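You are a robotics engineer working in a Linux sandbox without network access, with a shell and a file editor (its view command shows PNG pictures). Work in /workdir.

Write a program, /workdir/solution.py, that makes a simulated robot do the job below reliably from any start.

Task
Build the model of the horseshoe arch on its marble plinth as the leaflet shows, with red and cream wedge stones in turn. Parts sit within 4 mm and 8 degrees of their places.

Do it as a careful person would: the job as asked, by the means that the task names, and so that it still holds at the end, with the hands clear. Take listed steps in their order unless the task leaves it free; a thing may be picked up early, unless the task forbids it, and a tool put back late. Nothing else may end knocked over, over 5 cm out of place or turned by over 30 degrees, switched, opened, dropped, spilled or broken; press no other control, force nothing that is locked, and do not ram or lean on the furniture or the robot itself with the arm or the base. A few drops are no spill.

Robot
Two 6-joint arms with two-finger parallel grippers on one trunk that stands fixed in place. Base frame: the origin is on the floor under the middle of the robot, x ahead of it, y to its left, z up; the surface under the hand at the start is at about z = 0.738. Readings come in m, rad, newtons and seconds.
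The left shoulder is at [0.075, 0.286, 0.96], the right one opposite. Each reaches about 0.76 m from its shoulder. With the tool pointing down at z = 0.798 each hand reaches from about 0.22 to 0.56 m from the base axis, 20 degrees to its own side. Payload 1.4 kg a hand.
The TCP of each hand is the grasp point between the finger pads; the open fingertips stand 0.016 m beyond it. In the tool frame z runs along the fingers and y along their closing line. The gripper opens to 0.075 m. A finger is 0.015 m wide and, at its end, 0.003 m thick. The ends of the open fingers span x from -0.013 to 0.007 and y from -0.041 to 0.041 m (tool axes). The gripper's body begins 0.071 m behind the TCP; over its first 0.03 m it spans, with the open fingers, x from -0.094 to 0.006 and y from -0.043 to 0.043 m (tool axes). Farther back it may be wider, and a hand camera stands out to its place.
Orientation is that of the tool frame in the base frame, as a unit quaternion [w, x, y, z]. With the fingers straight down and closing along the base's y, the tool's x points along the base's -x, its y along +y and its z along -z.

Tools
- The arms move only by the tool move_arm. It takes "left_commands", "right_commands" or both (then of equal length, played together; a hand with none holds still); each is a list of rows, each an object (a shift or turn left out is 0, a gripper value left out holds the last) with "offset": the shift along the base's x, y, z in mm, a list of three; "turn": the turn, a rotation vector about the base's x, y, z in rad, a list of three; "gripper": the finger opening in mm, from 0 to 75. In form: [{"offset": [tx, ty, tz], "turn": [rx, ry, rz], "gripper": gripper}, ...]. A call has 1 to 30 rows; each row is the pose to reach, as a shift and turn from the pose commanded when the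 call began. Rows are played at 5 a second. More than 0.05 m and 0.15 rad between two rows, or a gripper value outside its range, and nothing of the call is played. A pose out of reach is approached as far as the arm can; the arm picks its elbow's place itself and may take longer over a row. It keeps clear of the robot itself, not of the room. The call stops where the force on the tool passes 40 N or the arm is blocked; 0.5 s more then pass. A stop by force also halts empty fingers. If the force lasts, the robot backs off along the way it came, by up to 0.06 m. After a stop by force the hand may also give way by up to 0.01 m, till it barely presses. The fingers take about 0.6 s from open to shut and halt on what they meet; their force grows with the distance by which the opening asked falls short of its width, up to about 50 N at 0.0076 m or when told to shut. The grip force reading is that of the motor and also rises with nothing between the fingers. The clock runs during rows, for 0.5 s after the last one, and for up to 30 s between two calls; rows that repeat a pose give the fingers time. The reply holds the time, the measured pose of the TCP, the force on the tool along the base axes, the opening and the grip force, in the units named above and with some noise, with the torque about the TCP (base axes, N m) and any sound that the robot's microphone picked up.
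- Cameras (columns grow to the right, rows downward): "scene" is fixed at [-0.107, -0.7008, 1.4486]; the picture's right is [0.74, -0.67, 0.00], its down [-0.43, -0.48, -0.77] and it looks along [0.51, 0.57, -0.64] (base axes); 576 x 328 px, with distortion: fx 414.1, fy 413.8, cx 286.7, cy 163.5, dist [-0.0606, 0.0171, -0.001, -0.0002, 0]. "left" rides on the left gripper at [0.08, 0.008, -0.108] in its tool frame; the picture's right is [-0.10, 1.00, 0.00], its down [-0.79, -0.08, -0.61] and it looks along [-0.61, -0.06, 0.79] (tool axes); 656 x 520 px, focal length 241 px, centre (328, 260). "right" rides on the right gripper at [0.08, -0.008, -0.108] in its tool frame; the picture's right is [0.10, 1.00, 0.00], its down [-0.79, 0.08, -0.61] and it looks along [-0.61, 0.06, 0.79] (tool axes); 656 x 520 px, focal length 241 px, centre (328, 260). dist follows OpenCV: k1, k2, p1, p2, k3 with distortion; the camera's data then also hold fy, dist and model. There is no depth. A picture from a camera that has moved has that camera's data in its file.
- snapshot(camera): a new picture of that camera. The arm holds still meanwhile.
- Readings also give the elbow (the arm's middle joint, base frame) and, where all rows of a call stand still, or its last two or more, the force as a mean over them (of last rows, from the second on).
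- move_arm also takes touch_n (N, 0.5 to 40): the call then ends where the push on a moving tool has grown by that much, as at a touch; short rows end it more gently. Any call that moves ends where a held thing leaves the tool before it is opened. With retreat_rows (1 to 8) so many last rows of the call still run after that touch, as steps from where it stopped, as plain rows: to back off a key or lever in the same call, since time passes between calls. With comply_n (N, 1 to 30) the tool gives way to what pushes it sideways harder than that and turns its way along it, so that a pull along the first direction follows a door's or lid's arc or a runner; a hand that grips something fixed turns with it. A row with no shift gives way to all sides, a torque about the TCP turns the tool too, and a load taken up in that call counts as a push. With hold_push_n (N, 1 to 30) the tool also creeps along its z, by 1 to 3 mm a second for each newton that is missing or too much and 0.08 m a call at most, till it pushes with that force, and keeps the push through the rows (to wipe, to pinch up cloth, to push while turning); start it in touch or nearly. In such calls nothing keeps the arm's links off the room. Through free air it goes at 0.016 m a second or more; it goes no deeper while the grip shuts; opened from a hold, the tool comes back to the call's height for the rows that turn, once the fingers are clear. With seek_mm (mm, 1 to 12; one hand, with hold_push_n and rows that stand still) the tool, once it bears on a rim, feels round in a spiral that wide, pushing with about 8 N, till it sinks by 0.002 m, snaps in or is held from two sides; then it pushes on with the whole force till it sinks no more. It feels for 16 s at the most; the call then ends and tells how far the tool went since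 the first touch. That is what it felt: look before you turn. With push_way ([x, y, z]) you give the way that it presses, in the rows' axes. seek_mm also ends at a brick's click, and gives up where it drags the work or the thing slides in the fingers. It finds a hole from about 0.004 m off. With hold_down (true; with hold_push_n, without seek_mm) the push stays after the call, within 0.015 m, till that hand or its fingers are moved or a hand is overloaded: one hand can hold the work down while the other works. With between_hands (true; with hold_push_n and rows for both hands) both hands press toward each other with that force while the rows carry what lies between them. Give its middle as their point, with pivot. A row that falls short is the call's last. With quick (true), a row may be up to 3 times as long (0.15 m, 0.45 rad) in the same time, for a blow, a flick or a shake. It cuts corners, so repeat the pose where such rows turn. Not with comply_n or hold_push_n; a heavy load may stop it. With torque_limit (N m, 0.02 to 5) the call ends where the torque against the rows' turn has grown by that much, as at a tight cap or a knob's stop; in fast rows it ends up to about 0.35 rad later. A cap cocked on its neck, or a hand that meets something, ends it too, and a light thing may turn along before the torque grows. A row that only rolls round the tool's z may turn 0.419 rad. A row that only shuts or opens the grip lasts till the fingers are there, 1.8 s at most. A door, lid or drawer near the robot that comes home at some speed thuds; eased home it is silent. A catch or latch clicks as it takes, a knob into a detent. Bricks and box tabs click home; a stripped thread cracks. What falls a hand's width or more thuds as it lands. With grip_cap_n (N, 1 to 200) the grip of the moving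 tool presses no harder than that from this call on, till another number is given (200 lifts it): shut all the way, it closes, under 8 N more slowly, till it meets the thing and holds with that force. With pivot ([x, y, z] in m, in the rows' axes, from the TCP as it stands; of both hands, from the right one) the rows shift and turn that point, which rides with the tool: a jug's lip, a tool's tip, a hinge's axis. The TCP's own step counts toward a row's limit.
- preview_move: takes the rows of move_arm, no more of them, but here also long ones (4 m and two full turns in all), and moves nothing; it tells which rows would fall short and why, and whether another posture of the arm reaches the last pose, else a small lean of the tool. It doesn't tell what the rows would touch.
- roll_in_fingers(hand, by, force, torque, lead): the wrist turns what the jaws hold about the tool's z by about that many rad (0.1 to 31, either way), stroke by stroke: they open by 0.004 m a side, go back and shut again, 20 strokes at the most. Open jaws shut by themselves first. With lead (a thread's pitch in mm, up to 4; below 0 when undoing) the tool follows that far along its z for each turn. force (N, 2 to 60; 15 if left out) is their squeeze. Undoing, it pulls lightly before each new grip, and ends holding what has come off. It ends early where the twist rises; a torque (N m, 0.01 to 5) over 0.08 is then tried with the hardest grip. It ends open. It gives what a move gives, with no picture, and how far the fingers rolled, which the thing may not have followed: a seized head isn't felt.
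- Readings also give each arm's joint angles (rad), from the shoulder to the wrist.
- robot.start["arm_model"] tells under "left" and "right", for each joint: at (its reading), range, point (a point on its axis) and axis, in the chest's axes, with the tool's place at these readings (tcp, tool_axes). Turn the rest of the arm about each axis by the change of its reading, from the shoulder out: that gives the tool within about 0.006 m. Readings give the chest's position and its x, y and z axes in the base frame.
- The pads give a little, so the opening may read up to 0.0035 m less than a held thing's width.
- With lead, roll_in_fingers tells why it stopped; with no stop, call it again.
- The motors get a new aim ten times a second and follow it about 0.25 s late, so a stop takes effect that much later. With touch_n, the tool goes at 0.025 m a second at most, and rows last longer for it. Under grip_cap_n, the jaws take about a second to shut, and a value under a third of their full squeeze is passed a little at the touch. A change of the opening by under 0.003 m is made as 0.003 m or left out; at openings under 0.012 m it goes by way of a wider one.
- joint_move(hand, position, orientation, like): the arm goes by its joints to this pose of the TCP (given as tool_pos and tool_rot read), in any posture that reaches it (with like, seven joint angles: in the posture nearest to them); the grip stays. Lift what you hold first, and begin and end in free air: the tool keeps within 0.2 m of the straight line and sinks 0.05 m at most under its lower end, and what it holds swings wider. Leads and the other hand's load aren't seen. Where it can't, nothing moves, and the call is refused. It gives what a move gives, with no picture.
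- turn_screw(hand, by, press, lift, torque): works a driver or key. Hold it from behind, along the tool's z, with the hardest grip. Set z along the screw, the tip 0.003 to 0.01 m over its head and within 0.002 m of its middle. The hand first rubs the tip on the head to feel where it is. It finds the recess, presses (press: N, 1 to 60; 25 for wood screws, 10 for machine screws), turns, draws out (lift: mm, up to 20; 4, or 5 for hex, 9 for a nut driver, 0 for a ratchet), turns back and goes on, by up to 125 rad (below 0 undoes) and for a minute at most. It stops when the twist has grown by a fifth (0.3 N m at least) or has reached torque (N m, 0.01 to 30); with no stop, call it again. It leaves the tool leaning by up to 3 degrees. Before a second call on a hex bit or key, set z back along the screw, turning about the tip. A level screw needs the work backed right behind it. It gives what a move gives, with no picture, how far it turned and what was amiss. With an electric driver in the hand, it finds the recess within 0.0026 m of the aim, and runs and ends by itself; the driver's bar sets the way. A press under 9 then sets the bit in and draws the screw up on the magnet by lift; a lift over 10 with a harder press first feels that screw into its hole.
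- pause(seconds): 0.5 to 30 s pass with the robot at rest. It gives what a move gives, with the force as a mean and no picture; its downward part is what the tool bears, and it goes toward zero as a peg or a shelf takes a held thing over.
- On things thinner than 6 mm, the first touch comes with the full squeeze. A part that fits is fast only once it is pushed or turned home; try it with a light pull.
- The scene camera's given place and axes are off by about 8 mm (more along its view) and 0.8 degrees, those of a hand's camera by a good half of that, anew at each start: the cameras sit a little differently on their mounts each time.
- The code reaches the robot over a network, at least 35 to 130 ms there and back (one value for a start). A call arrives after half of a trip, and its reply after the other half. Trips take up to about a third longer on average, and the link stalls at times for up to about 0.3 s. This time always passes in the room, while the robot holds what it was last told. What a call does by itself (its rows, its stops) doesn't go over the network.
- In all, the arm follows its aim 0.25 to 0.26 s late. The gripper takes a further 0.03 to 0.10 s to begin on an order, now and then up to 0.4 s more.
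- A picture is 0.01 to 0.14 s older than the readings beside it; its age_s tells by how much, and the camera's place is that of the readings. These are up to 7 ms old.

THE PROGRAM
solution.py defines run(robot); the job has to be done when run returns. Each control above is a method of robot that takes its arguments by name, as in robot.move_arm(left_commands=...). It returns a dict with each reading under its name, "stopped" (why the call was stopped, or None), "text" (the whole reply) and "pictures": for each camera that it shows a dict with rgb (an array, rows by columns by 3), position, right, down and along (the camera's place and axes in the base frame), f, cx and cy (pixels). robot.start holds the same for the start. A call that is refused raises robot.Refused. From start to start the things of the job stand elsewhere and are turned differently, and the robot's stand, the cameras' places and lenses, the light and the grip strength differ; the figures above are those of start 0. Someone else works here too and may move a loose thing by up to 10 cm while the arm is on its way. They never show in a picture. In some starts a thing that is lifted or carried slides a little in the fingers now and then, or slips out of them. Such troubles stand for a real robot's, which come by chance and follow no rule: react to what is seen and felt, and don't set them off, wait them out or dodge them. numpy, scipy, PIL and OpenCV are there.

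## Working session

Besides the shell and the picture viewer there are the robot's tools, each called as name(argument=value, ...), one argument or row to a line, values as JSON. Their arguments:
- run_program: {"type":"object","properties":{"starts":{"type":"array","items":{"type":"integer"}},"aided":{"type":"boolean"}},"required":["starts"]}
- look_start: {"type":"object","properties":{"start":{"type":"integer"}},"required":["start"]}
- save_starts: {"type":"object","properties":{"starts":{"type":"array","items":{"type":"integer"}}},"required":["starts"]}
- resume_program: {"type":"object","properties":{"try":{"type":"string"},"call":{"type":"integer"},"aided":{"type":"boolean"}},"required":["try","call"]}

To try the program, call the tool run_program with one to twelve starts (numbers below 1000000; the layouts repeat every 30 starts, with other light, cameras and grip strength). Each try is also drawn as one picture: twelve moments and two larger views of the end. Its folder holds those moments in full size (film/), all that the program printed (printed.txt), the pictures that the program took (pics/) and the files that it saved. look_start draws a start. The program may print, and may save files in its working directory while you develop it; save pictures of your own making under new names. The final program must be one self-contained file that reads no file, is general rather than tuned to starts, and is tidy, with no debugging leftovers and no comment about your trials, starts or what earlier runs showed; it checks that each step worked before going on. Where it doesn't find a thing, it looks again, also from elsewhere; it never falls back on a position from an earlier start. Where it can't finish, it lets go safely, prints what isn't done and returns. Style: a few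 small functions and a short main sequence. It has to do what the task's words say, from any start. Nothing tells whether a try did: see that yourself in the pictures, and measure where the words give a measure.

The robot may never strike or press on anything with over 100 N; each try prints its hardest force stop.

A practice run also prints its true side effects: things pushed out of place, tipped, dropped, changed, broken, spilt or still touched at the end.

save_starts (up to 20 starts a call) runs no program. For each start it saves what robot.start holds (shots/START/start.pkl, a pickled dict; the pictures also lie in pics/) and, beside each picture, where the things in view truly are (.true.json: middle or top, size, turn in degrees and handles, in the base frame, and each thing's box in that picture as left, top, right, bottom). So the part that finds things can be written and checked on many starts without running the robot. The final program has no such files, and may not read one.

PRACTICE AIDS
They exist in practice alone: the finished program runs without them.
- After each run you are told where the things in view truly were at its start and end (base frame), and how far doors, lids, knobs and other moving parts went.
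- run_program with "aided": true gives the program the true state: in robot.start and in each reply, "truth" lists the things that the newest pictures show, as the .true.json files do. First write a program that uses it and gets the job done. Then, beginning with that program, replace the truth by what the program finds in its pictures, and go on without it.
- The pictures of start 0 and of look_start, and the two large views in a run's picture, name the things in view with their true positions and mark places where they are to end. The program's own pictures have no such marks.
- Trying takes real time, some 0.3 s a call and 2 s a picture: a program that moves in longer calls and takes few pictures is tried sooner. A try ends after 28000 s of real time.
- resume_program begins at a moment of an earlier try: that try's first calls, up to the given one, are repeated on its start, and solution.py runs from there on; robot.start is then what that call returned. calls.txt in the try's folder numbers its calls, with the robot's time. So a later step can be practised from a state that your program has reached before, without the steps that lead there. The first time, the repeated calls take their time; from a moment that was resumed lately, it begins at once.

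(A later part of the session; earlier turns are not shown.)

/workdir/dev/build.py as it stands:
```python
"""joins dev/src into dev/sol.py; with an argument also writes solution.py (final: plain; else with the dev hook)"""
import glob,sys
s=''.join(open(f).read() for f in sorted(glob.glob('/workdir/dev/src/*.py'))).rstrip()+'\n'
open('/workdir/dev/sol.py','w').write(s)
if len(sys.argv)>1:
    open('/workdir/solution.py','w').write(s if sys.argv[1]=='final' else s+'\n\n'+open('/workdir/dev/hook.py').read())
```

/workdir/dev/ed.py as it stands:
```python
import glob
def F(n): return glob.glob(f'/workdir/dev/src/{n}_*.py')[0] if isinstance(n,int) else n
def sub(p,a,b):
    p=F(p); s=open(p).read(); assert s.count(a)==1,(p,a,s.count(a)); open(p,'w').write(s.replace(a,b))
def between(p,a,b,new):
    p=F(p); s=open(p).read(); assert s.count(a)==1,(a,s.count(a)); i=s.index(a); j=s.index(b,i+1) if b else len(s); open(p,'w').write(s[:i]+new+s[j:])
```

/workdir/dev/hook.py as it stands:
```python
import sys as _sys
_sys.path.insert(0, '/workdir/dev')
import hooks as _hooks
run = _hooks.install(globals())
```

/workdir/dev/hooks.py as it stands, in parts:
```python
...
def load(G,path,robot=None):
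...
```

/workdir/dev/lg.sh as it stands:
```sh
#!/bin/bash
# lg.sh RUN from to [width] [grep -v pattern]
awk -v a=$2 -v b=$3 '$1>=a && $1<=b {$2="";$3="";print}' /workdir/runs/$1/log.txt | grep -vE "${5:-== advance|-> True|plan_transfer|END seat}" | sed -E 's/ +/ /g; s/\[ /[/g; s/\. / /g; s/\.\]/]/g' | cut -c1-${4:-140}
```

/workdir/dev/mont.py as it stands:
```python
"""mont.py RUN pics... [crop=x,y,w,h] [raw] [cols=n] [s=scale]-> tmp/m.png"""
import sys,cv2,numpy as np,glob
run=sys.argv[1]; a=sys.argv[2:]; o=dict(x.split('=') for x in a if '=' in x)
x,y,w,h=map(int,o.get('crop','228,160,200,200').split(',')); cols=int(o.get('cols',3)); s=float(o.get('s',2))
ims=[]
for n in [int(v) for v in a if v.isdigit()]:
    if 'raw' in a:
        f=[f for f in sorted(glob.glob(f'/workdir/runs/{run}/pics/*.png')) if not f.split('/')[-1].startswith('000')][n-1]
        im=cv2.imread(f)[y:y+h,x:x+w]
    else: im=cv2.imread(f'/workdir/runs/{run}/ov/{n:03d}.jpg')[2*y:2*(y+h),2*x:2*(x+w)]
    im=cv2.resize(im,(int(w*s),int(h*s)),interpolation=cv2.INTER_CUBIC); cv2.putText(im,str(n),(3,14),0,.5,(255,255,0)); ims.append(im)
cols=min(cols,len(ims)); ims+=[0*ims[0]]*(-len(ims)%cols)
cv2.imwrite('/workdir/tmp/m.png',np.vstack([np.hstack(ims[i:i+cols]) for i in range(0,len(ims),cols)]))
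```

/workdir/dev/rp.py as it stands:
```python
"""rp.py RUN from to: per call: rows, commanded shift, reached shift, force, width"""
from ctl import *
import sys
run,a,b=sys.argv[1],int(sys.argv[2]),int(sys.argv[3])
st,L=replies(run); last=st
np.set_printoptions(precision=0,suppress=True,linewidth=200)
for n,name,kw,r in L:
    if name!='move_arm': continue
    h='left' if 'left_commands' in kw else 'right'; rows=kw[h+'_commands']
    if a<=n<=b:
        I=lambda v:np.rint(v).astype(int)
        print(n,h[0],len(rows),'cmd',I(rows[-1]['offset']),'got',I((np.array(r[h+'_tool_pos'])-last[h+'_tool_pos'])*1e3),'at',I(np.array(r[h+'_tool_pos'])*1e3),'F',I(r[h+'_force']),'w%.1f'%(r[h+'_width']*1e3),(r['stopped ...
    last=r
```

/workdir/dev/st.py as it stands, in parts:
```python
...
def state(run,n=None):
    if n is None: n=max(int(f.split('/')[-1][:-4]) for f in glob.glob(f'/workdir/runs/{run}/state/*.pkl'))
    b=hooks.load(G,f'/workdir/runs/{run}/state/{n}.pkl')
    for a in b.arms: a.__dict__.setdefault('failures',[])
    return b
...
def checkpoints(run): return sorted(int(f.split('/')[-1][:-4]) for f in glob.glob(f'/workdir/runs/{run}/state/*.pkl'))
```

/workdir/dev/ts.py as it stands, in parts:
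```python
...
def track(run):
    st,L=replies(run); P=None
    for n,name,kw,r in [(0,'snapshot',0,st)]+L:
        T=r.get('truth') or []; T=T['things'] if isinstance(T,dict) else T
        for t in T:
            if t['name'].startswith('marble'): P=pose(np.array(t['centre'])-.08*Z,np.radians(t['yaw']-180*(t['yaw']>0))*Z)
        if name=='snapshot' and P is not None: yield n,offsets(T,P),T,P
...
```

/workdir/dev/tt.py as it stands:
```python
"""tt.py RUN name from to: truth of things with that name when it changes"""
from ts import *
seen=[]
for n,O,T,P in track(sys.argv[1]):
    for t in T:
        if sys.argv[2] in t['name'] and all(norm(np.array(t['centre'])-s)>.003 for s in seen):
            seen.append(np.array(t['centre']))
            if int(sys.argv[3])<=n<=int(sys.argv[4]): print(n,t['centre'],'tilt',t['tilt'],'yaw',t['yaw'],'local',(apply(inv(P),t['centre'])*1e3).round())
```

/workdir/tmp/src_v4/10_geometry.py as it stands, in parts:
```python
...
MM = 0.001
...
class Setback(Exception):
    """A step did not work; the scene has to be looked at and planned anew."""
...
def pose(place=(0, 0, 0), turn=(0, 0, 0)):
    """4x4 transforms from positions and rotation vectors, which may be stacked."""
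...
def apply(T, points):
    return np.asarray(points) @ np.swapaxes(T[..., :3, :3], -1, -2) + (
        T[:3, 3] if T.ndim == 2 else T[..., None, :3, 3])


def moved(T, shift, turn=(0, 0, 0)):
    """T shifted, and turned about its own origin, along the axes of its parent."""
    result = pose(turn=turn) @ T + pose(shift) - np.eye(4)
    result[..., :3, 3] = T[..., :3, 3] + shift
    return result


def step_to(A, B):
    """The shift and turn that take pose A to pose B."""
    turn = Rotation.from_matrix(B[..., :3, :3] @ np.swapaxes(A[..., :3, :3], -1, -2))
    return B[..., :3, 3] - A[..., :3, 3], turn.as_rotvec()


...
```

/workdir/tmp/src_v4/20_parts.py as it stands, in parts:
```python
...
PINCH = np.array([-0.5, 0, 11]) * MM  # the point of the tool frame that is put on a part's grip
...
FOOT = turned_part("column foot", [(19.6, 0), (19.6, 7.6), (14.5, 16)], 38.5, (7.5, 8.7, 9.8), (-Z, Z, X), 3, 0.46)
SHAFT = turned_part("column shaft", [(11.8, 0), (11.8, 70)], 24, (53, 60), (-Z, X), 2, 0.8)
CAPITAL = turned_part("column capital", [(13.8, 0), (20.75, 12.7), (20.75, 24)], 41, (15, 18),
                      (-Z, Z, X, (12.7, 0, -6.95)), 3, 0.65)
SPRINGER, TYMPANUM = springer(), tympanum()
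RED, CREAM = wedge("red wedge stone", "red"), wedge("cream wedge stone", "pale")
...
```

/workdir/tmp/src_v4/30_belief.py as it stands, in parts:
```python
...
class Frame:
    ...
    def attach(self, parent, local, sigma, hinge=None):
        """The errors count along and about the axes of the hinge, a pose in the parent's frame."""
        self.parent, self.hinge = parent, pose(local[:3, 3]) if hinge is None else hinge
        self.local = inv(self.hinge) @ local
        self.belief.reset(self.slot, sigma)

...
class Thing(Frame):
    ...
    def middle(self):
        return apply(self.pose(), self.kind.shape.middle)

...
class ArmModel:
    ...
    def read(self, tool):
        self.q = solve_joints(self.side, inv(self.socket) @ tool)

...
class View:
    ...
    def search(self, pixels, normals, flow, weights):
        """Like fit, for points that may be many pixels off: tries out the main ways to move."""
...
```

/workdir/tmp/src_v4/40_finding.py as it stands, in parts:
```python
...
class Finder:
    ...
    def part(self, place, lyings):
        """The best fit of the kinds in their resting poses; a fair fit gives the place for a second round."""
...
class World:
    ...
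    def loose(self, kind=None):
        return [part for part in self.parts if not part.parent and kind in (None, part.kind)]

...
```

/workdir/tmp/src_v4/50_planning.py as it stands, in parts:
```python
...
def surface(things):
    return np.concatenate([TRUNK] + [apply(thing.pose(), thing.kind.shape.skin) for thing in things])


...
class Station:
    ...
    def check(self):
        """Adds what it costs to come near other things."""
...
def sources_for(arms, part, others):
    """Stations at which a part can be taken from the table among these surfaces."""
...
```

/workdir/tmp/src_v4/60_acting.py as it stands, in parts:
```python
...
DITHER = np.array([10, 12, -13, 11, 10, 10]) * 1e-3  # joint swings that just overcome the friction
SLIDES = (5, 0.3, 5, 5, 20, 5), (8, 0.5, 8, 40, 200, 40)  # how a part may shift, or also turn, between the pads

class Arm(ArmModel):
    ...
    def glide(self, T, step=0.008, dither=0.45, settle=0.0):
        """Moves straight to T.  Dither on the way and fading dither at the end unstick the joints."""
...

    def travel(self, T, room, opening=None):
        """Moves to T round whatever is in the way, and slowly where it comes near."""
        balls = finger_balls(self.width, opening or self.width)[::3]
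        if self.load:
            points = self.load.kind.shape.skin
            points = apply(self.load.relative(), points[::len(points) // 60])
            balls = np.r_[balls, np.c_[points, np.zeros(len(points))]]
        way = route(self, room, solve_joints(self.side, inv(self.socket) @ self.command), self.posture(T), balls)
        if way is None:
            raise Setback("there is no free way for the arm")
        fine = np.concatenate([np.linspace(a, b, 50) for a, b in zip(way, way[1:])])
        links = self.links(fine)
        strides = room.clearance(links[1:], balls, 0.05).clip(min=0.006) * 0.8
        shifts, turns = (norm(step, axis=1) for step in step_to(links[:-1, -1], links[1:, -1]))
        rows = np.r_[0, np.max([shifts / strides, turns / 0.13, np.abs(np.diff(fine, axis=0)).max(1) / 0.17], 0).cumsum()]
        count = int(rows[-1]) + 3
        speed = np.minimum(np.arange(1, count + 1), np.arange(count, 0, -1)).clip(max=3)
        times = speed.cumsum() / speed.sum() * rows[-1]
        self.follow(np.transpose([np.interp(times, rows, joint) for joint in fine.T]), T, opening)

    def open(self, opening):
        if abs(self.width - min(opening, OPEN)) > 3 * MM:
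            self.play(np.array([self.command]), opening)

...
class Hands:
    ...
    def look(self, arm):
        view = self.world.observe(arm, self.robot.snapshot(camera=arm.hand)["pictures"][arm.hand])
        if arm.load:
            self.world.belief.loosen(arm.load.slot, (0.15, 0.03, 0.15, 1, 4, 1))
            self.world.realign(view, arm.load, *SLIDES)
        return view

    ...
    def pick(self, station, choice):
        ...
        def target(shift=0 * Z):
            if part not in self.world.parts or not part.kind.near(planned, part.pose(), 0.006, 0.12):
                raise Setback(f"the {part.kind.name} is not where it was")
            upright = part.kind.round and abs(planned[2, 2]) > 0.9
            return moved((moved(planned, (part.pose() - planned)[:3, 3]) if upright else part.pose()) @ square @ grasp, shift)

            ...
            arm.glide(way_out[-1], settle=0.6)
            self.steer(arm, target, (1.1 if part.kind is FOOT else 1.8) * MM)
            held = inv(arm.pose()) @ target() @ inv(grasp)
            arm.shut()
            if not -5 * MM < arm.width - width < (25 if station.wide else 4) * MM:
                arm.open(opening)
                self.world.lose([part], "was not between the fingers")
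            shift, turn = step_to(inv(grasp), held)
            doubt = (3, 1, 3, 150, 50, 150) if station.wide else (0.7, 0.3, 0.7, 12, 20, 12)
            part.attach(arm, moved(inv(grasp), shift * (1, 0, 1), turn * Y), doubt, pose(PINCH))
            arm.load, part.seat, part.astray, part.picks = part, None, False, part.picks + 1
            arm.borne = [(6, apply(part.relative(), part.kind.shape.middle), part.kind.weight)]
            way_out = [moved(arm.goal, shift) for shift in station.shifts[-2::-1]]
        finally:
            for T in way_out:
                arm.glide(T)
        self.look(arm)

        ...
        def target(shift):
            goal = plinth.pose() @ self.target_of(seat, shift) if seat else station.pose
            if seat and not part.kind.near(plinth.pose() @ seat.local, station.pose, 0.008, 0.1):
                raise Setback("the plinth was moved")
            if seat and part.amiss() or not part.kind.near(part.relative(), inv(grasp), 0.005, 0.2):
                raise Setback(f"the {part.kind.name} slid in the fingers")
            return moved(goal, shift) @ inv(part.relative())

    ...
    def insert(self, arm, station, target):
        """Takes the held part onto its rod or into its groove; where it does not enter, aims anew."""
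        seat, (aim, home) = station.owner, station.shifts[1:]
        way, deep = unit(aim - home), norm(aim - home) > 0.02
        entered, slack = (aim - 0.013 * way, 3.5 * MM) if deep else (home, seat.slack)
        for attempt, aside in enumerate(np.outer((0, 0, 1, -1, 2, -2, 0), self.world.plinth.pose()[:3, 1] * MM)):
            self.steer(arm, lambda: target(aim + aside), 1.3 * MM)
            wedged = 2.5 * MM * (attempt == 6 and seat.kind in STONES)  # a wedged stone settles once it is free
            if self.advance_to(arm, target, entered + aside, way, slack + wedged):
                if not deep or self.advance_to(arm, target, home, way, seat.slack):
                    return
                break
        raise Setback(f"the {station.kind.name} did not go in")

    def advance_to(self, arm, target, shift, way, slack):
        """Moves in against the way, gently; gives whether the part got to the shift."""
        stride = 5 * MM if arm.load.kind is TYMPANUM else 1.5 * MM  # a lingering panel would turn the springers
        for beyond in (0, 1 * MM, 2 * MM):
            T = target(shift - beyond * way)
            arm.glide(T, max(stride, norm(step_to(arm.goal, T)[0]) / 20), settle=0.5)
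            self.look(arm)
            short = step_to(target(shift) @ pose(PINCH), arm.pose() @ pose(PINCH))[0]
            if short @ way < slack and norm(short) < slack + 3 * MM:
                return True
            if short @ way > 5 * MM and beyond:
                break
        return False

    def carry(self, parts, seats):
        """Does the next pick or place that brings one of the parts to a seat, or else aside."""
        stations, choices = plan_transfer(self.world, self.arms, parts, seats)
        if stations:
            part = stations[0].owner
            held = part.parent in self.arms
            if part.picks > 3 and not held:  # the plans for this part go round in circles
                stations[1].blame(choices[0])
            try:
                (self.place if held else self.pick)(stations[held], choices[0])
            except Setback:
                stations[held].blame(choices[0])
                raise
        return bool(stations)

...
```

```bash
cd /workdir/dev; export OMP_NUM_THREADS=1; cat > shifts.py <<'E'
import json,glob,numpy as np,os
from numpy.linalg import norm
def things(s):
    out=[]
    for f in glob.glob(f'/workdir/shots/{s}/**/*.true.json',recursive=True):
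        T=json.load(open(f)); T=T['things'] if isinstance(T,dict) else T
        for t in T:
            if 'centre' in t and all(norm(np.array(t['centre'])-o['centre'])>.003 for o in out): out.append(t)
    return out
if __name__=='__main__':
  for s in sorted(int(x) for x in os.listdir('/workdir/shots')):
    T=things(s); p=[t for t in T if 'marble' in t['name']]
    if not p: print(s,'no plinth'); continue
    p=p[0]; yaw=(p['yaw']%180)-90
    d=sorted([(min(norm(np.array(t['centre'][:2])-(.06,y)) for y in(.3,-.3)),t['name'][:10]) for t in T if 'marble' not in t['name'] and 'leaf' not in t['name']])[::-1]
    if abs(yaw)>12 or d[0][0]>.68: print(s,len(T),np.round(p['centre'][:2],3),'yaw',yaw,*[f'{n}{x:.3f}' for x,n in d[:3]])
E
python shifts.py; ./lg.sh 023_start62 195 235 170 '== advance|-> True|END seat|plan_tr'; ./lg.sh 023_start62 620 670 150 '== advance|-> True|END seat|pic|look_at'
```

```text
2 16 [0.524 0.047] yaw -35.0 column cap0.651 column cap0.581 column sha0.578
6 16 [ 0.479 -0.019] yaw -10.0 springer b0.694 column sha0.620 column cap0.602
8 16 [ 0.498 -0.05 ] yaw -14.0 column sha0.568 column foo0.566 column cap0.527
10 16 [0.537 0.043] yaw -8.0 column foo0.695 column sha0.606 tympanum p0.577
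11 16 [0.435 0.118] yaw 31.0 column sha0.603 springer b0.583 red wedge 0.477
14 16 [ 0.429 -0.009] yaw -40.0 springer b0.634 tympanum p0.625 red wedge 0.601
21 16 [ 0.519 -0.347] yaw -11.0 springer b0.724 column cap0.685 red wedge 0.587
28 16 [ 0.633 -0.024] yaw -7.0 column cap0.855 column foo0.826 column sha0.775
29 16 [0.483 0.071] yaw 5.0 springer b0.684 column foo0.621 column foo0.603
32 16 [0.524 0.047] yaw -35.0 column cap0.651 column cap0.581 column sha0.578
36 16 [ 0.479 -0.019] yaw -10.0 springer b0.694 column sha0.620 column cap0.602
38 16 [ 0.498 -0.049] yaw -14.0 column sha0.569 column foo0.566 column cap0.527
40 16 [0.537 0.043] yaw -8.0 column foo0.695 column sha0.606 tympanum p0.577
41 16 [0.435 0.118] yaw 31.0 column sha0.603 springer b0.583 red wedge 0.477
44 16 [ 0.429 -0.009] yaw -40.0 springer b0.634 tympanum p0.625 red wedge 0.601
58 16 [ 0.483 -0.019] yaw -7.0 column cap0.705 column foo0.676 column sha0.636
59 16 [0.483 0.071] yaw 5.0 springer b0.684 column foo0.621 column foo0.603
62 16 [0.524 0.047] yaw -35.0 column cap0.651 column cap0.581 column sha0.578
65 16 [ 0.584 -0.007] yaw 5.0 column cap0.734 column foo0.719 column foo0.677
66 16 [ 0.479 -0.019] yaw -10.0 springer b0.694 column sha0.620 column cap0.602
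68 16 [ 0.498 -0.049] yaw -14.0 column sha0.569 column foo0.566 column cap0.527
70 16 [0.537 0.043] yaw -8.0 column foo0.695 column sha0.606 tympanum p0.577
71 16 [0.435 0.118] yaw 31.0 column sha0.603 springer b0.583 red wedge 0.477
74 16 [ 0.499 -0.003] yaw -40.0 springer b0.704 tympanum p0.695 red wedge 0.666
88 16 [ 0.483 -0.019] yaw -7.0 column cap0.705 column foo0.676 column sha0.636
89 16 [0.483 0.071] yaw 5.0 springer b0.684 column foo0.621 column foo0.603
195 pic60 r off [-1.3 0.4 -6.6] [-1 9 -2] w23.1 n18 mar 0.56/0.7 sha 0.82/0.9 cap 0.74/0.6 load [14 0.1 6.1 -4.4 -30.6 10.7]
195 -> [[St(shaft [620 -166 756]) St(shaft [553 120 776])] [241]]
195 place St(shaft [553 120 776]) 241 right tilt 58 grip [2.8 1.7 68.2] w23 cost 4.3 q [35 56 69 0 62 -18]
197 pic61 r off [0.3 1 -7.1] [-10 8 -1] w23.1 n18 mar 0.54/0.1 sha 0.83/0.9 spr 0.94/0.2 load [14.3 0.1 5.6 -3.2 -40.6 11.5]
199 pic62 r off [0.6 0.4 1.1] [0 -4 -2] w23.1 n18 mar 0.68/0.1 sha 0.83/0.9 spr 0.86/0.2 load [14.4 0.1 5.4 -2.7 -47.4 12.2]
199 advance_to right [0 0 114] [0 0 1000] 0.0035
201 pic63 r off [-0.2 0.3 1.4] [2 -1 -1] w23.1 n18 mar 0.90/0.1 sha 0.85/0.9 spr 0.89/0.5 load [14.5 0.1 5.4 -1.9 -49 12.6]
201 advance_to right [0 0 1] [0 0 1000] 0.004
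203 !! SETBACK the arm fell short
205 PRINT Setback: the arm fell short
205 -> [[St(shaft [552 123 919]) St(shaft [553 120 776])] [241]]
205 place St(shaft [553 120 776]) 241 right tilt 57 grip [3.8 -2.1 68.2] w23 cost 6.4 q [48 59 61 8 122 25]
207 pic64 r off [1.7 -0.9 1.5] [5 -3 -1] w22.9 n18 mar 0.15/0.1 sha 0.82/0.9 red 0.85/0.5 load [13.8 0.1 2.5 -2.9 -33.7 14.9]
207 look_at [497 75 738]
210 pic65 l off [-1.8 4.4 4.2] [1 -2 7] w37.2 n18 mar 0.80/0.7 sha 0.24/0.9 foo 0.15/1.0 LOW foot[476 7] foot[567 119] shaft[475 7]
210 !! SETBACK the model does not show where it was
210 PRINT Setback: the model does not show where it was
210 -> [[St(shaft [168 -470 977]) St(shaft [567 119 776])] [241]]
210 place St(shaft [567 119 776]) 241 right tilt 58 grip [5.5 -3 66.2] w23 cost 5.2 q [45 58 67 -1 111 14]
213 pic66 r off [1.2 -0.9 4.7] [0 -2 -1] w22.9 n18 mar 0.59/0.1 sha 0.80/0.9 red 0.86/0.7 load [13.9 0.1 2.3 -1.7 -38.5 15.2]
215 pic67 r off [0.6 0.6 2.5] [1 -2 -1] w22.9 n18 mar 0.75/0.1 sha 0.85/0.9 red 0.82/1.0 load [13.9 0.1 2.3 -0.2 -37.5 15.3]
217 pic68 r off [-0.7 0.7 -0.9] [-2 4 -0] w22.9 n18 mar 0.55/0.1 sha 0.83/0.9 red 0.82/1.0 load [13.9 0.1 2.3 1.2 -37.4 15.6]
217 advance_to right [0 0 114] [0 0 1000] 0.0035
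219 pic69 r off [0.4 0.6 -1.3] [-3 2 -1] w22.9 n18 mar 0.86/0.1 sha 0.85/0.9 red 0.84/1.0 load [14 0 2.3 2.3 -37.2 15.9]
219 advance_to right [0 0 1] [0 0 1000] 0.004
221 !! SETBACK the arm fell short
223 PRINT Setback: the arm fell short
223 -> [[St(shaft [568 119 919]) St(shaft [567 119 776])] [241]]
223 place St(shaft [567 119 776]) 241 right tilt 58 grip [5.7 -3.1 66.2] w23 cost 7.2 q [44 58 66 -1 110 14]
225 pic70 r off [0.5 0.3 4.4] [6 -9 -5] w22.9 n18 mar 0.31/0.1 sha 0.79/0.9 red 0.88/0.7 load [13.4 -0 -3.2 4.6 -22.8 12.7]
225 look_at [521 63 738]
228 find_plinth
228 pic71 l off [-0.8 3.8 1.6] [3 0 -1] w37.2 n18 mar 0.74/0.8 sha 0.12/0.9 foo 0.16/0.8 LOW cream[365 86] foot[449 54] foot[567 137] shaft[449 54]
228 !! SETBACK the model does not show where it was
228 PRINT Setback: the model does not show where it was
228 -> [[St(shaft [171 -472 984]) St(shaft [479 -56 738]) St(shaft [567 137 776])] [241 54]]
228 place St(shaft [479 -56 738]) 241 right tilt 59 grip [9.2 5.5 62.9] w23 cost 3.6 q [31 34 128 -42 91 1]
231 pic72 r off [3.2 0 6.5] [1 -2 -4] w22.9 n18 mar 0.63/0.7 sha 0.83/0.9 sha 0.80/1.0 load [13.3 -0.1 -3 5.8 -20.4 13.6]
626 plan_transfer [left right] [cream[395 -140]] [seat15 seat16]
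626 -> [[St(cream [395 -140 788]) St(cream [530 110 975])] [1561]]
626 place St(cream [530 110 975]) 1561 right tilt 53 grip [-0.8 0.1 9.2] w30 cost 4.3 q [43 42 59 25 96 6]
629 forget cream[446 -35]
629 !! SETBACK the cream wedge stone slipped out of the fingers
629 PRINT Setback: the cream wedge stone slipped out of the fingers
633 plan_transfer [left right] [cream[365 87] cream[593 60]] [seat15 seat16]
633 -> [[St(cream [365 87 751]) St(cream [530 110 975])] [824]]
643 plan_transfer [left right] [cream[366 86]] [seat15 seat16]
643 -> [[St(cream [366 86 787]) St(cream [530 110 975])] [1561]]
643 place St(cream [530 110 975]) 1561 right tilt 75 grip [-0.6 -0 2.8] w30 cost 5.5 q [44 32 96 -24 99 4]
647 advance_to right [0 0 3] [66 46 997] 0.002
658 inspect [right]
664 arch s8[0.1,-0.8,0.4]0m106 s9[-0.3,-0.7,0.2]0m76 s10[0.7,-0.9,0.3]0m92 s11[-0.5,-0.1,0.2]1m80 s12[0.5,-1.4,0.1]0m87 s13[-0.3,-0.3,-0.2]1m70 s14[0.
664 plan_transfer [left right] [cream[594 60]] [seat15]
664 -> [[] []]
664 make_room cream[594 60]
664 blockers [left right] cream[594 60]
664 -> []
664 -> False
664 PRINT Not in place: cream wedge stone, red wedge stone
```

```bash
cd /workdir/dev; export OMP_NUM_THREADS=1; python rp.py 023_start62 190 224; python tt.py 023_start62 marble 0 700; ./lg.sh 023_start62 288 345 150 '== advance|-> True|END seat|look_at|plan_tr' | head -30; python mont.py 023_start62 60 63 64 69 cols=2 s=0.5
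```

```text
191 r 14 cmd [0 0 0] got [2 0 1] at [ 618 -172  799] F [1 0 0] w39.5  
193 r 3 cmd [0 0 0] got [0 0 0] at [ 618 -172  799] F [-2  0  0] w23.5  
194 r 7 cmd [ 2  1 46] got [-2 -1 34] at [ 617 -172  833] F [-1  0 -1] w23.1  
196 r 13 cmd [-72 292 161] got [-70 292 157] at [547 120 990] F [5 4 1] w23.1  
198 r 15 cmd [  1   1 -12] got [ 0  0 -4] at [547 120 986] F [ 0 -1 -1] w23.1  
200 r 16 cmd [  0   1 -13] got [  0   0 -13] at [547 120 973] F [ 1  1 -1] w23.1  
202 r 28 cmd [   1    2 -113] got [ 14   2 -40] at [561 122 933] F [ -4 -10  11] w23.1  
203 r 10 cmd [10 -3 66] got [ 0 -2  1] at [561 120 934] F [0 0 1] w23.1  
204 r 8 cmd [-12   0  61] got [-13   0  56] at [548 120 990] F [-4 -2 -1] w22.9  
205 r 3 cmd [ 0  0 12] got [-1  2 12] at [ 547  122 1002] F [-12  -9  -5] w22.9  
206 r 14 cmd [-3  4  0] got [-1  2 -2] at [ 545  124 1000] F [ 8 10  2] w22.9  
208 r 26 cmd [-356 -642   28] got [-357 -642   32] at [ 188 -518 1031] F [ 0  3 -4] w22.9  
209 l 16 cmd [ 264 -377  -72] got [ 261 -375  -69] at [457 135 960] F [-9  3 -3] w37.2  
211 l 16 cmd [-264  377   72] got [-260  372   70] at [ 197  507 1030] F [3 3 3] w37.2  
212 r 26 cmd [373 641 -28] got [373 640 -31] at [ 561  123 1000] F [-3 -5 -2] w22.9  
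214 r 16 cmd [  1   1 -12] got [  0   1 -14] at [561 124 987] F [ 1  1 -1] w22.9  
216 r 14 cmd [ 0 -1  0] got [ 0 -1 -3] at [561 123 983] F [2 3 0] w22.9  
218 r 16 cmd [  1   0 -13] got [  1   0 -13] at [562 124 970] F [ 0  1 -1] w22.9  
220 r 28 cmd [   1    2 -113] got [  8  21 -26] at [570 145 944] F [-10  -5  10] w23.1  
221 r 10 cmd [ 5 18 77] got [-6 -4  2] at [564 141 946] F [-5 -3  1] w22.9  
222 r 7 cmd [ -7 -21  49] got [ -2 -17  45] at [562 124 990] F [-2 -1 -1] w22.9  
223 r 3 cmd [ 0  0 12] got [ 0 -1 10] at [ 562  122 1001] F [-11 -11  -5] w22.9  
224 r 3 cmd [0 0 0] got [ 0  1 -1] at [ 562  123 1000] F [-3 -3 -2] w22.9  
0 [0.524, 0.047, 0.816] tilt 0 yaw -125.0 local [-0.  0. 80.]
37 [0.508, 0.054, 0.816] tilt 0 yaw -133.0 local [ 0.  0. 80.]
42 [0.535, 0.097, 0.816] tilt 0 yaw -133.0 local [ 0.  0. 80.]
52 [0.518, 0.105, 0.816] tilt 0 yaw -142.0 local [ 0.  0. 80.]
68 [0.5, 0.086, 0.816] tilt 0 yaw -145.0 local [ 0. -0. 80.]
82 [0.496, 0.075, 0.816] tilt 0 yaw -141.0 local [ 0.  0. 80.]
207 [0.521, 0.064, 0.816] tilt 0 yaw -130.0 local [-0.  0. 80.]
225 [0.508, 0.096, 0.816] tilt 0 yaw -145.0 local [ 0.  0. 80.]
289 pic93 l off [-2.4 0 6.9] [0 2 4] w55.2 n18 cap 0.69/1.0 red 0.76/0.7
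292 pic94 l off [-0.7 0.4 0.1] [-1 3 -2] w55.2 n18 cap 0.52/1.0 red 0.66/0.8
295 pic95 l off [-2.2 -1.6 -7.3] [1 10 0] w41.4 n18 cap 0.63/0.9 red 0.76/0.7 load [-1.9 0.1 -0.7 -4.5 2.8 4.7]
295 -> [[St(capital [703 400 772]) St(capital [568 137 846])] [120]]
295 place St(capital [568 137 846]) 120 left tilt 48 grip [-0.9 1.2 13.2] w41 cost 3.3 q [17 32 102 -1 85 -4]
297 pic96 l off [1.6 1.7 3.8] [-1 -6 5] w41.4 n18 mar 0.82/0.2 cap 0.45/1.0 sha 0.64/0.8 load [-2 0.1 -0.5 -4.8 1.1 5.3]
299 pic97 l off [-1.3 -1.3 2.1] [0 -5 -4] w41.4 n18 mar 0.82/0.2 cap 0.58/0.9 sha 0.68/0.9 load [-2 0.1 -0.4 -5 1.1 5.8]
301 pic98 l off [-0.4 -0.7 1.9] [-1 -3 -5] w41.4 n18 mar 0.84/0.2 cap 0.58/0.9 sha 0.65/0.9 load [-2 0.1 -0.4 -4.5 1.4 5.9]
301 advance_to left [0 0 44] [0 0 1000] 0.0035
303 pic99 l off [0.6 -0.6 3.9] [-1 -6 -2] w41.4 n18 mar 0.87/0.2 cap 0.60/0.9 sha 0.67/0.9 load [-4 -0.1 3.9 -3.3 45.8 7.3]
303 advance_to left [0 0 1] [0 0 1000] 0.004
305 pic100 l off [4.1 -1.8 8.4] [-3 -28 -1] w41.4 n18 mar 0.86/0.2 cap 0.59/0.9 sha 0.76/0.9 load [-3.8 -0.1 3.3 -3.7 45.8 7.4]
307 pic101 l off [3.2 -1.5 6.3] [-1 -25 -1] w41.4 n18 mar 0.88/0.3 cap 0.49/0.9 sha 0.64/0.9 load [-3.7 -0 3.2 -3.5 44.8 7.1]
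307 -> False
309 !! SETBACK the column capital did not go in
309 PRINT Setback: the column capital did not go in
309 -> [[St(capital [571 135 911]) St(capital [568 136 846])] [120]]
309 place St(capital [568 136 846]) 120 left tilt 50 grip [-4.8 2.8 14.2] w41 cost 3.4 q [24 33 102 0 113 21]
311 pic102 l off [0.1 1.1 4.9] [-4 -9 -2] w41.4 n18 mar 0.77/0.2 cap 0.44/0.9 sha 0.70/0.8 load [-3.7 -0 3.1 -3.1 45.1 6.8]
313 pic103 l off [-0.8 -0.9 2.1] [-3 -3 -1] w41.4 n18 mar 0.78/0.2 cap 0.50/0.9 sha 0.71/0.9 load [-3.6 -0 3 -3.4 45.7 7.4]
315 pic104 l off [-0.9 -1 1.4] [-3 -1 -3] w41.4 n18 mar 0.82/0.2 cap 0.49/0.9 sha 0.71/1.0 load [-3.6 -0 2.8 -3.4 46.5 7.6]
315 advance_to left [0 0 44] [0 0 1000] 0.0035
317 pic105 l off [1.3 -1 5.4] [-5 -11 -2] w41.4 n18 mar 0.85/0.2 cap 0.52/0.9 sha 0.72/1.0 load [-3.6 -0 2.9 -3.2 49.2 7.1]
319 pic106 l off [2 -0.5 4.8] [-5 -14 -1] w41.4 n18 mar 0.84/0.2 cap 0.50/0.9 sha 0.73/0.9 load [-3.6 -0 2.9 -3 49.7 6.9]
321 pic107 l off [2 -0.4 5.7] [-5 -13 1] w41.4 n18 mar 0.85/0.2 cap 0.52/0.9 sha 0.74/0.9 load [-3.6 -0 2.9 -3 49.8 6.4]
321 -> False
323 pic108 l off [-0.4 -1.7 0.9] [-2 -4 0] w41.4 n18 mar 0.86/0.2 cap 0.50/0.9 sha 0.72/0.9 load [-3.6 -0 2.8 -3.2 48.3 6.6]
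325 pic109 l off [0.3 -1.1 2.1] [-4 -4 -3] w41.4 n18 mar 0.81/0.2 cap 0.49/0.9 sha 0.73/0.9 load [-3.6 -0 2.8 -3.2 48.4 6.6]
325 advance_to left [0 0 44] [0 0 1000] 0.0035
327 pic110 l off [0.7 -1.8 6.3] [-6 -12 -3] w41.4 n18 mar 0.89/0.2 cap 0.55/0.9 sha 0.72/0.9 load [-3.5 -0.1 2.8 -3.4 49.5 6.5]
```

View /workdir/tmp/m.png

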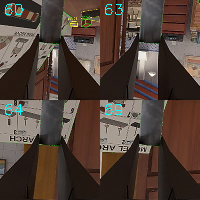

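```bash
cd /workdir/dev; export OMP_NUM_THREADS=1; ./lg.sh 023_start62 184 194 150 '== advance|-> True|END seat|look_at|plan_tr';  python mont.py 023_start62 59 60 63 95 96 99 cols=3 s=1.6 crop=220,90,440,330
```

```text
184 pic56 l off [-0.7 0.2 0 ] [2 1 1] w37.2 n18 mar 0.69/0.7 sha 0.57/0.9 foo 0.68/0.8
184 inspect []
184 arch
184 -> [[St(shaft [624 -166 738]) St(shaft [553 120 776])] [170]]
184 pick St(shaft [624 -166 738]) 170 right tilt 60 grip [-0 -0 53] w24 cost 2.0 q [2 57 78 7 39 -45]
187 pic57 r off [0 -0.9 5.5] [-3 -7 -8] w39.5 n18 mar 0.57/0.7 sha 0.69/1.0 cap 0.76/0.4
190 pic58 r off [-1.2 1.6 -0.9] [-2 4 0] w39.5 n18 mar 0.57/0.6 sha 0.84/1.0 cap 0.57/1.0
192 pic59 r off [0.3 1 0.1] [-0 -1 -2] w39.5 n18 mar 0.56/0.6 sha 0.84/1.0 cap 0.62/1.0
```

View /workdir/tmp/m.png

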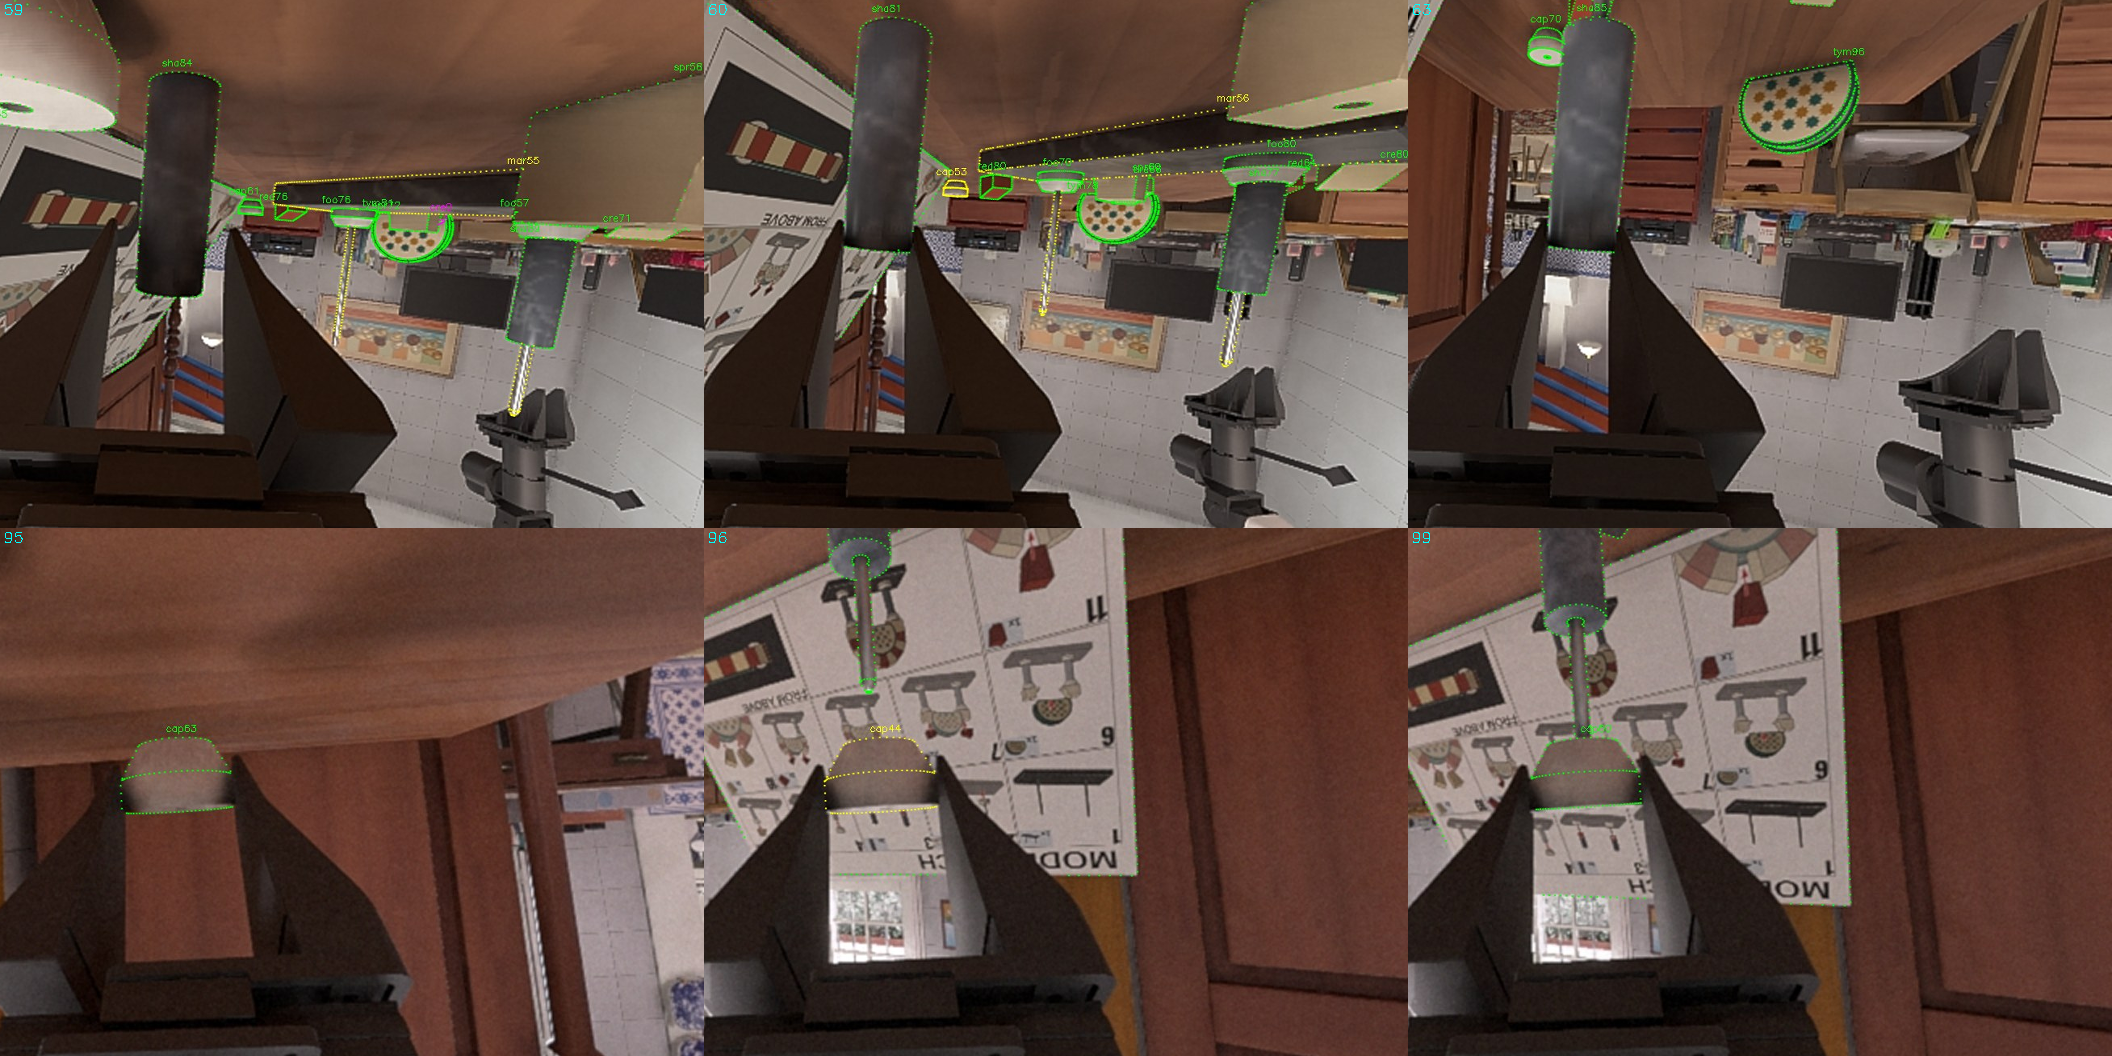

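```bash
cd /workdir/dev; export OMP_NUM_THREADS=1; cat > t1.py <<'E'
from ts import *
import glob,re
# true tilt of rod parts at the entering picture vs what followed
for d in sorted(glob.glob('/workdir/runs/023_*')+glob.glob('/workdir/runs/021_*')):
    run=d.split('/')[-1]; L=open(d+'/log.txt').read().split('\n'); want={}
    for i,l in enumerate(L):
        if 'advance_to' in l and l.strip().endswith(('0.004','0.0025')) and 'pic' in L[i-1]:
            m=re.search(r'off \[(.*?)\]',L[i+1]); want[int(l.split()[0])]=(float(m[1].split()[2]) if m else 99,float(L[i-1].split('load [')[1].strip(' ]').split()[4]))
    out=[]
    for n,O,T,P in track(run):
        if n in want:
            c=[t for t in T if t['name'][:3] in('col','spr') and apply(inv(P),t['centre'])[2]>.156]
            if c and (want[n][0]>3 or c[0]['tilt']>1): out.append(f"{n}{c[0]['name'].split()[1][:2]}:t{c[0]['tilt']}/e{np.degrees(want[n][1]/1e3):.0f}/lag{want[n][0]:.0f}")
    print(run,*out)
E
python t1.py
```

```text
021_start73
021_start74
021_start75
021_start76
021_start77
021_start78
021_start79
021_start80
021_start81
021_start82
021_start83
021_start84
023_start61
023_start62
023_start69
023_start74
023_start77
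023_start80
023_start81
023_start85
023_start86
023_start87
023_start88
023_start89
```

```bash
cd /workdir/dev; export OMP_NUM_THREADS=1; cat > t1.py <<'E'
from ts import *
import glob,re
for n,O,T,P in track('023_start62'):
    if 195<=n<=225 or 295<=n<=321:
        print(n,[(t['name'][7:10],t['tilt'],(apply(inv(P),t['centre'])*1e3).round().tolist()) for t in T if t['name'][:3]=='col' and apply(inv(P),t['centre'])[2]>.085],end=' ')
print()
for d in sorted(glob.glob('/workdir/runs/023_*')+glob.glob('/workdir/runs/021_*')):
    run=d.split('/')[-1]; L=open(d+'/log.txt').read().split('\n'); out=[]
    for i,l in enumerate(L):
        if 'advance_to' in l and l.strip().endswith(('0.004','0.0025')) and 'pic' in L[i-1]:
            m=re.search(r'off \[(.*?)\]',L[i+1]); lag=float(m[1].split()[2]) if m else 99
            if lag>3: out.append(f"{l.split()[0]}:{lag:.0f}")
    if out: print(run,*out)
E
python t1.py
```

```text
195 [] 197 [('sha', 3, [-72.0, -1.0, 205.0])] 199 [('sha', 2, [-73.0, 0.0, 201.0])] 201 [('sha', 3, [-73.0, -1.0, 188.0])] 207 [('sha', 3, [-62.0, -12.0, 215.0])] 210 [('sha', 49, [644.0, 94.0, 263.0])] 213 [('sha', 3, [-73.0, 1.0, 217.0])] 215 [('sha', 3, [-74.0, 1.0, 202.0])] 217 [('sha', 3, [-72.0, -1.0, 199.0])] 219 [('sha', 3, [-73.0, 0.0, 186.0])] 225 [('sha', 4, [-60.0, 14.0, 220.0])] 295 [('cap', 0, [73.0, -1.0, 120.0])] 297 [('cap', 1, [-73.0, 0.0, 193.0]), ('cap', 0, [73.0, -1.0, 120.0])] 299 [('cap', 0, [-69.0, 1.0, 180.0]), ('cap', 0, [73.0, -1.0, 120.0])] 301 [('cap', 0, [-70.0, 1.0, 179.0]), ('cap', 0, [73.0, -1.0, 120.0])] 303 [('cap', 0, [-71.0, 1.0, 168.0]), ('cap', 0, [73.0, -1.0, 120.0])] 305 [('cap', 3, [-72.0, 0.0, 131.0]), ('cap', 0, [73.0, -1.0, 120.0])] 307 [('cap', 3, [-72.0, 0.0, 128.0]), ('cap', 0, [73.0, -1.0, 120.0])] 311 [('cap',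 2, [-69.0, -3.0, 195.0]), ('cap', 0, [73.0, -1.0, 120.0])] 313 [('cap', 2, [-67.0, -2.0, 180.0]), ('cap', 0, [73.0, -1.0, 120.0])] 315 [('cap', 2, [-67.0, -2.0, 180.0]), ('cap', 0, [73.0, -1.0, 120.0])] 317 [('cap', 2, [-70.0, -0.0, 171.0]), ('cap', 0, [73.0, -1.0, 120.0])] 319 [('cap', 3, [-70.0, -0.0, 169.0]), ('cap', 0, [73.0, -1.0, 120.0])] 321 [('cap', 3, [-70.0, -0.0, 169.0]), ('cap', 0, [73.0, -1.0, 120.0])] 
```

```bash
cd /workdir/dev; export OMP_NUM_THREADS=1; cat > t1.py <<'E'
from ts import *
import glob,re,collections
from st import *
np.set_printoptions(precision=1,suppress=True,linewidth=200)
tab=collections.Counter()
for d in sorted(glob.glob('/workdir/runs/023_*')+glob.glob('/workdir/runs/021_*')):
    run=d.split('/')[-1]; L=[l for l in open(d+'/log.txt').read().split('\n') if '-> ' not in l]; want={}; out=[]
    for i,l in enumerate(L):
        if 'advance_to' in l and l.strip().endswith('0.0035') and 'load' in L[i-1] and 'advance_to' not in ' '.join(L[i-5:i]):
            want[int(l.split()[0])]=np.array(L[i-1].split('load [')[1].strip(' ]').split(),float)
    for n,O,T,P in track(run):
        if n in want:
            c=[t for t in T if t['name'][:3] in('col','spr') and apply(inv(P),t['centre'])[2]>.16]
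            if c: tab[(int(round(abs(np.degrees(want[n][4]/1e3)))),c[0]['tilt'])]+=1
    prev=None
    for n in checkpoints(run):
        b=state(run,n)
        for a in b.arms:
            if a.load and prev is None:
                m=b.world.belief.mean[a.load.slot]
                if norm(m[:3])>.0025 and a.load.kind in (SHAFT,CAPITAL,FOOT,TYMPANUM,RED,CREAM): out.append(f"{n}{a.load.kind.name.replace('column ','')[:3]}{a.pose()[:3,:3]@m[:3]*1e3}r{m[4]*1e3:.0f}")
        prev=next((a.load for a in b.arms if a.load),None)
    if out: print(run[-2:],*out)
print(sorted(tab.items()))
E
python t1.py | sed -E 's/ +/ /g; s/\[ /[/g'
```

```text
78 530cre[-0.7 -1.4 3. ]r7
81 389red[-0. 2.2 1.9]r-9
82 176cap[-1.2 -0.3 -2.4]r5
62 195sha[-1. -1.5 -15.1]r-31
88 60foo[0.8 -0. 3.3]r2
89 66foo[-0.3 0.1 -2.5]r-35
[((0, 0), 117), ((0, 1), 23), ((1, 0), 12), ((1, 1), 25), ((1, 2), 2), ((2, 0), 1), ((2, 2), 1), ((2, 3), 1), ((3, 2), 4)]
```

```bash
cd /workdir/dev; export OMP_NUM_THREADS=1; cat > e1.py <<'E'
from ed import *
sub(60,'''SLIDES = (5, 0.3, 5, 5, 20, 5), (8, 0.5, 8, 40, 200, 40)  # how a part may shift, or also turn, between the pads''',
'''SLIDES = (3, 0.3, 7, 4, 6, 4), (8, 0.5, 8, 40, 200, 40)  # how a part may sink, or also turn, between the pads''')
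sub(60,"(0.15, 0.03, 0.15, 1, 4, 1))","(0.15, 0.03, 0.15, 1, 1 if arm.load.kind.round else 4, 1))")
sub(60,'''else (0.7, 0.3, 0.7, 12, 20, 12)
            part.attach(arm, moved(inv(grasp), shift * (1, 0, 1), turn * Y), doubt, pose(PINCH))
''','''else (0.7, 0.3, 0.7, 12, 7 if part.kind.round else 20, 12)
            plumb = pose(PINCH, np.arctan2(arm.goal[2, 0], arm.goal[2, 2]) * Y)
            part.attach(arm, moved(inv(grasp), shift * (1, 0, 1), turn * Y), doubt, plumb)
''')
sub(60,'''    def travel(self, T, room, opening=None):''','''    def feel_to(self, T, step):
        """Glides to T in short legs; stops and gives False where something holds the tool back."""
        start, (shift, turn) = self.goal, step_to(self.goal, T)
        legs = int(norm(shift) / 0.016) + 1
        for leg in range(1, legs + 1):
            self.glide(moved(start, shift * leg / legs, turn * leg / legs), step, settle=0.5 * (leg == legs))
            if norm(step_to(self.goal, self.pose())[0]) > 0.011:
                return False
        return True

    def travel(self, T, room, opening=None):''')
between(60,'''            if self.advance_to(arm, target, entered + aside''','''    def carry(''','''            if self.advance_to(arm, target, entered + aside, way, slack + wedged):
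                if not deep or self.advance_to(arm, target, home, way, seat.slack):
                    return
                depth = step_to(arm.pose(), target(entered))[0] @ way
                if depth > 6 * MM and seat.kind is not TYMPANUM:  # cocked on its rod, it slides on once it is free
                    return arm.glide(target(entered - depth * way))
                break
        raise Setback(f"the {station.kind.name} did not go in")

    def advance_to(self, arm, target, shift, way, slack):
        """Moves in against the way, gently; gives whether the part got to the shift."""
        stride = 5 * MM if arm.load.kind is TYMPANUM else 1.5 * MM  # a lingering panel would turn the springers
        for beyond in (0, 1 * MM, 2 * MM):
            T = target(shift - beyond * way)
            free = arm.feel_to(T, max(stride, norm(step_to(arm.goal, T)[0]) / 30))
            self.look(arm)
            short = step_to(target(shift) @ pose(PINCH), arm.pose() @ pose(PINCH))[0]
            if short @ way < slack and norm(short) < slack + 3 * MM:
                return True
            if not free or short @ way > 5 * MM and beyond:
                break
        return False

''')
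E
python e1.py; python build.py; cat > t3.py <<'E'
from st import *
np.set_printoptions(precision=1,suppress=True,linewidth=200)
for run,n,kind in (('023_start62',664,CREAM),('023_start74',257,SPRINGER),('023_start74',257,TYMPANUM)):
    b=state(run,n); w=b.world; part=w.loose(kind)[0]; T=part.pose()
    print(run,part.middle()*1e3,T[:3,:3].round(2).tolist(),'leaflet',w.leaflet.pose()[:3,3]*1e3,np.degrees(np.arctan2(w.leaflet.pose()[1,0],w.leaflet.pose()[0,0])))
    seated=sorted([p for p in w.parts if p.seat],key=lambda p:b.seats.index(p.seat))
    for k in (18,9,8,6,0):
      if k<=len(seated)+2: print(k,[round(float(s.check().costs.min()),1) for s in sources_for(b.arms,part,surface([w.plinth,w.leaflet]+seated[:k]))])
    print('free',[round(float(s.check().costs.min()),1) for s in sources_for(b.arms,part,surface([]))])
E
python t3.py
```

```text
023_start62 [593.5  59.9 750.7] [[-0.15, 0.56, -0.82], [-0.1, -0.83, -0.55], [-0.98, 0.0, 0.17]] leaflet [778.7  27.8 738. ] -0.02664442643124464
18 [inf, inf, inf, inf, inf, inf, inf, inf, inf]
9 [inf, inf, inf, inf, inf, inf, inf, inf, inf]
8 [inf, inf, inf, inf, inf, inf, inf, inf, inf]
6 [inf, inf, inf, inf, inf, inf, inf, inf, inf]
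0 [inf, inf, inf, inf, inf, inf, inf, inf, inf]
free [1.9]
023_start74 [765.4 385.2 756. ] [[0.78, 0.63, 0.0], [-0.63, 0.78, 0.0], [0.0, 0.0, 1.0]] leaflet [792.1 -83.6 737.9] -43.19181352654888
9 [inf, inf, inf, inf, inf, inf, inf, inf, inf]
8 [inf, inf, inf, inf, inf, inf, inf, inf, inf]
6 [inf, inf, inf, inf, inf, inf, inf, inf, inf]
0 [inf, inf, inf, inf, inf, inf, inf, inf, inf]
free [inf, inf, inf, inf, inf, inf, inf, inf, inf]
023_start74 [755.8 224.5 782.4] [[0.94, 0.34, 0.0], [-0.34, 0.94, 0.0], [0.0, 0.0, 1.0]] leaflet [792.1 -83.6 737.9] -43.19181352654888
9 [2.2]
8 [2.2]
6 [2.2]
0 [2.2]
free [2.2]
```

```bash
cd /workdir/runs/023_start62/film; ls; python -c "
import cv2,glob
f=sorted(glob.glob('*.png')); im=cv2.imread('../film.png'); print(im.shape); h=im.shape[0]
cv2.imwrite('/workdir/tmp/m.png',im[int(h*.58):])"
```

```text
00_0s.png
01_40s.png
02_99s.png
03_151s.png
04_222s.png
05_322s.png
06_515s.png
07_720s.png
08_892s.png
09_1046s.png
10_1302s.png
11_1507s.png
(1000, 1280, 3)
```

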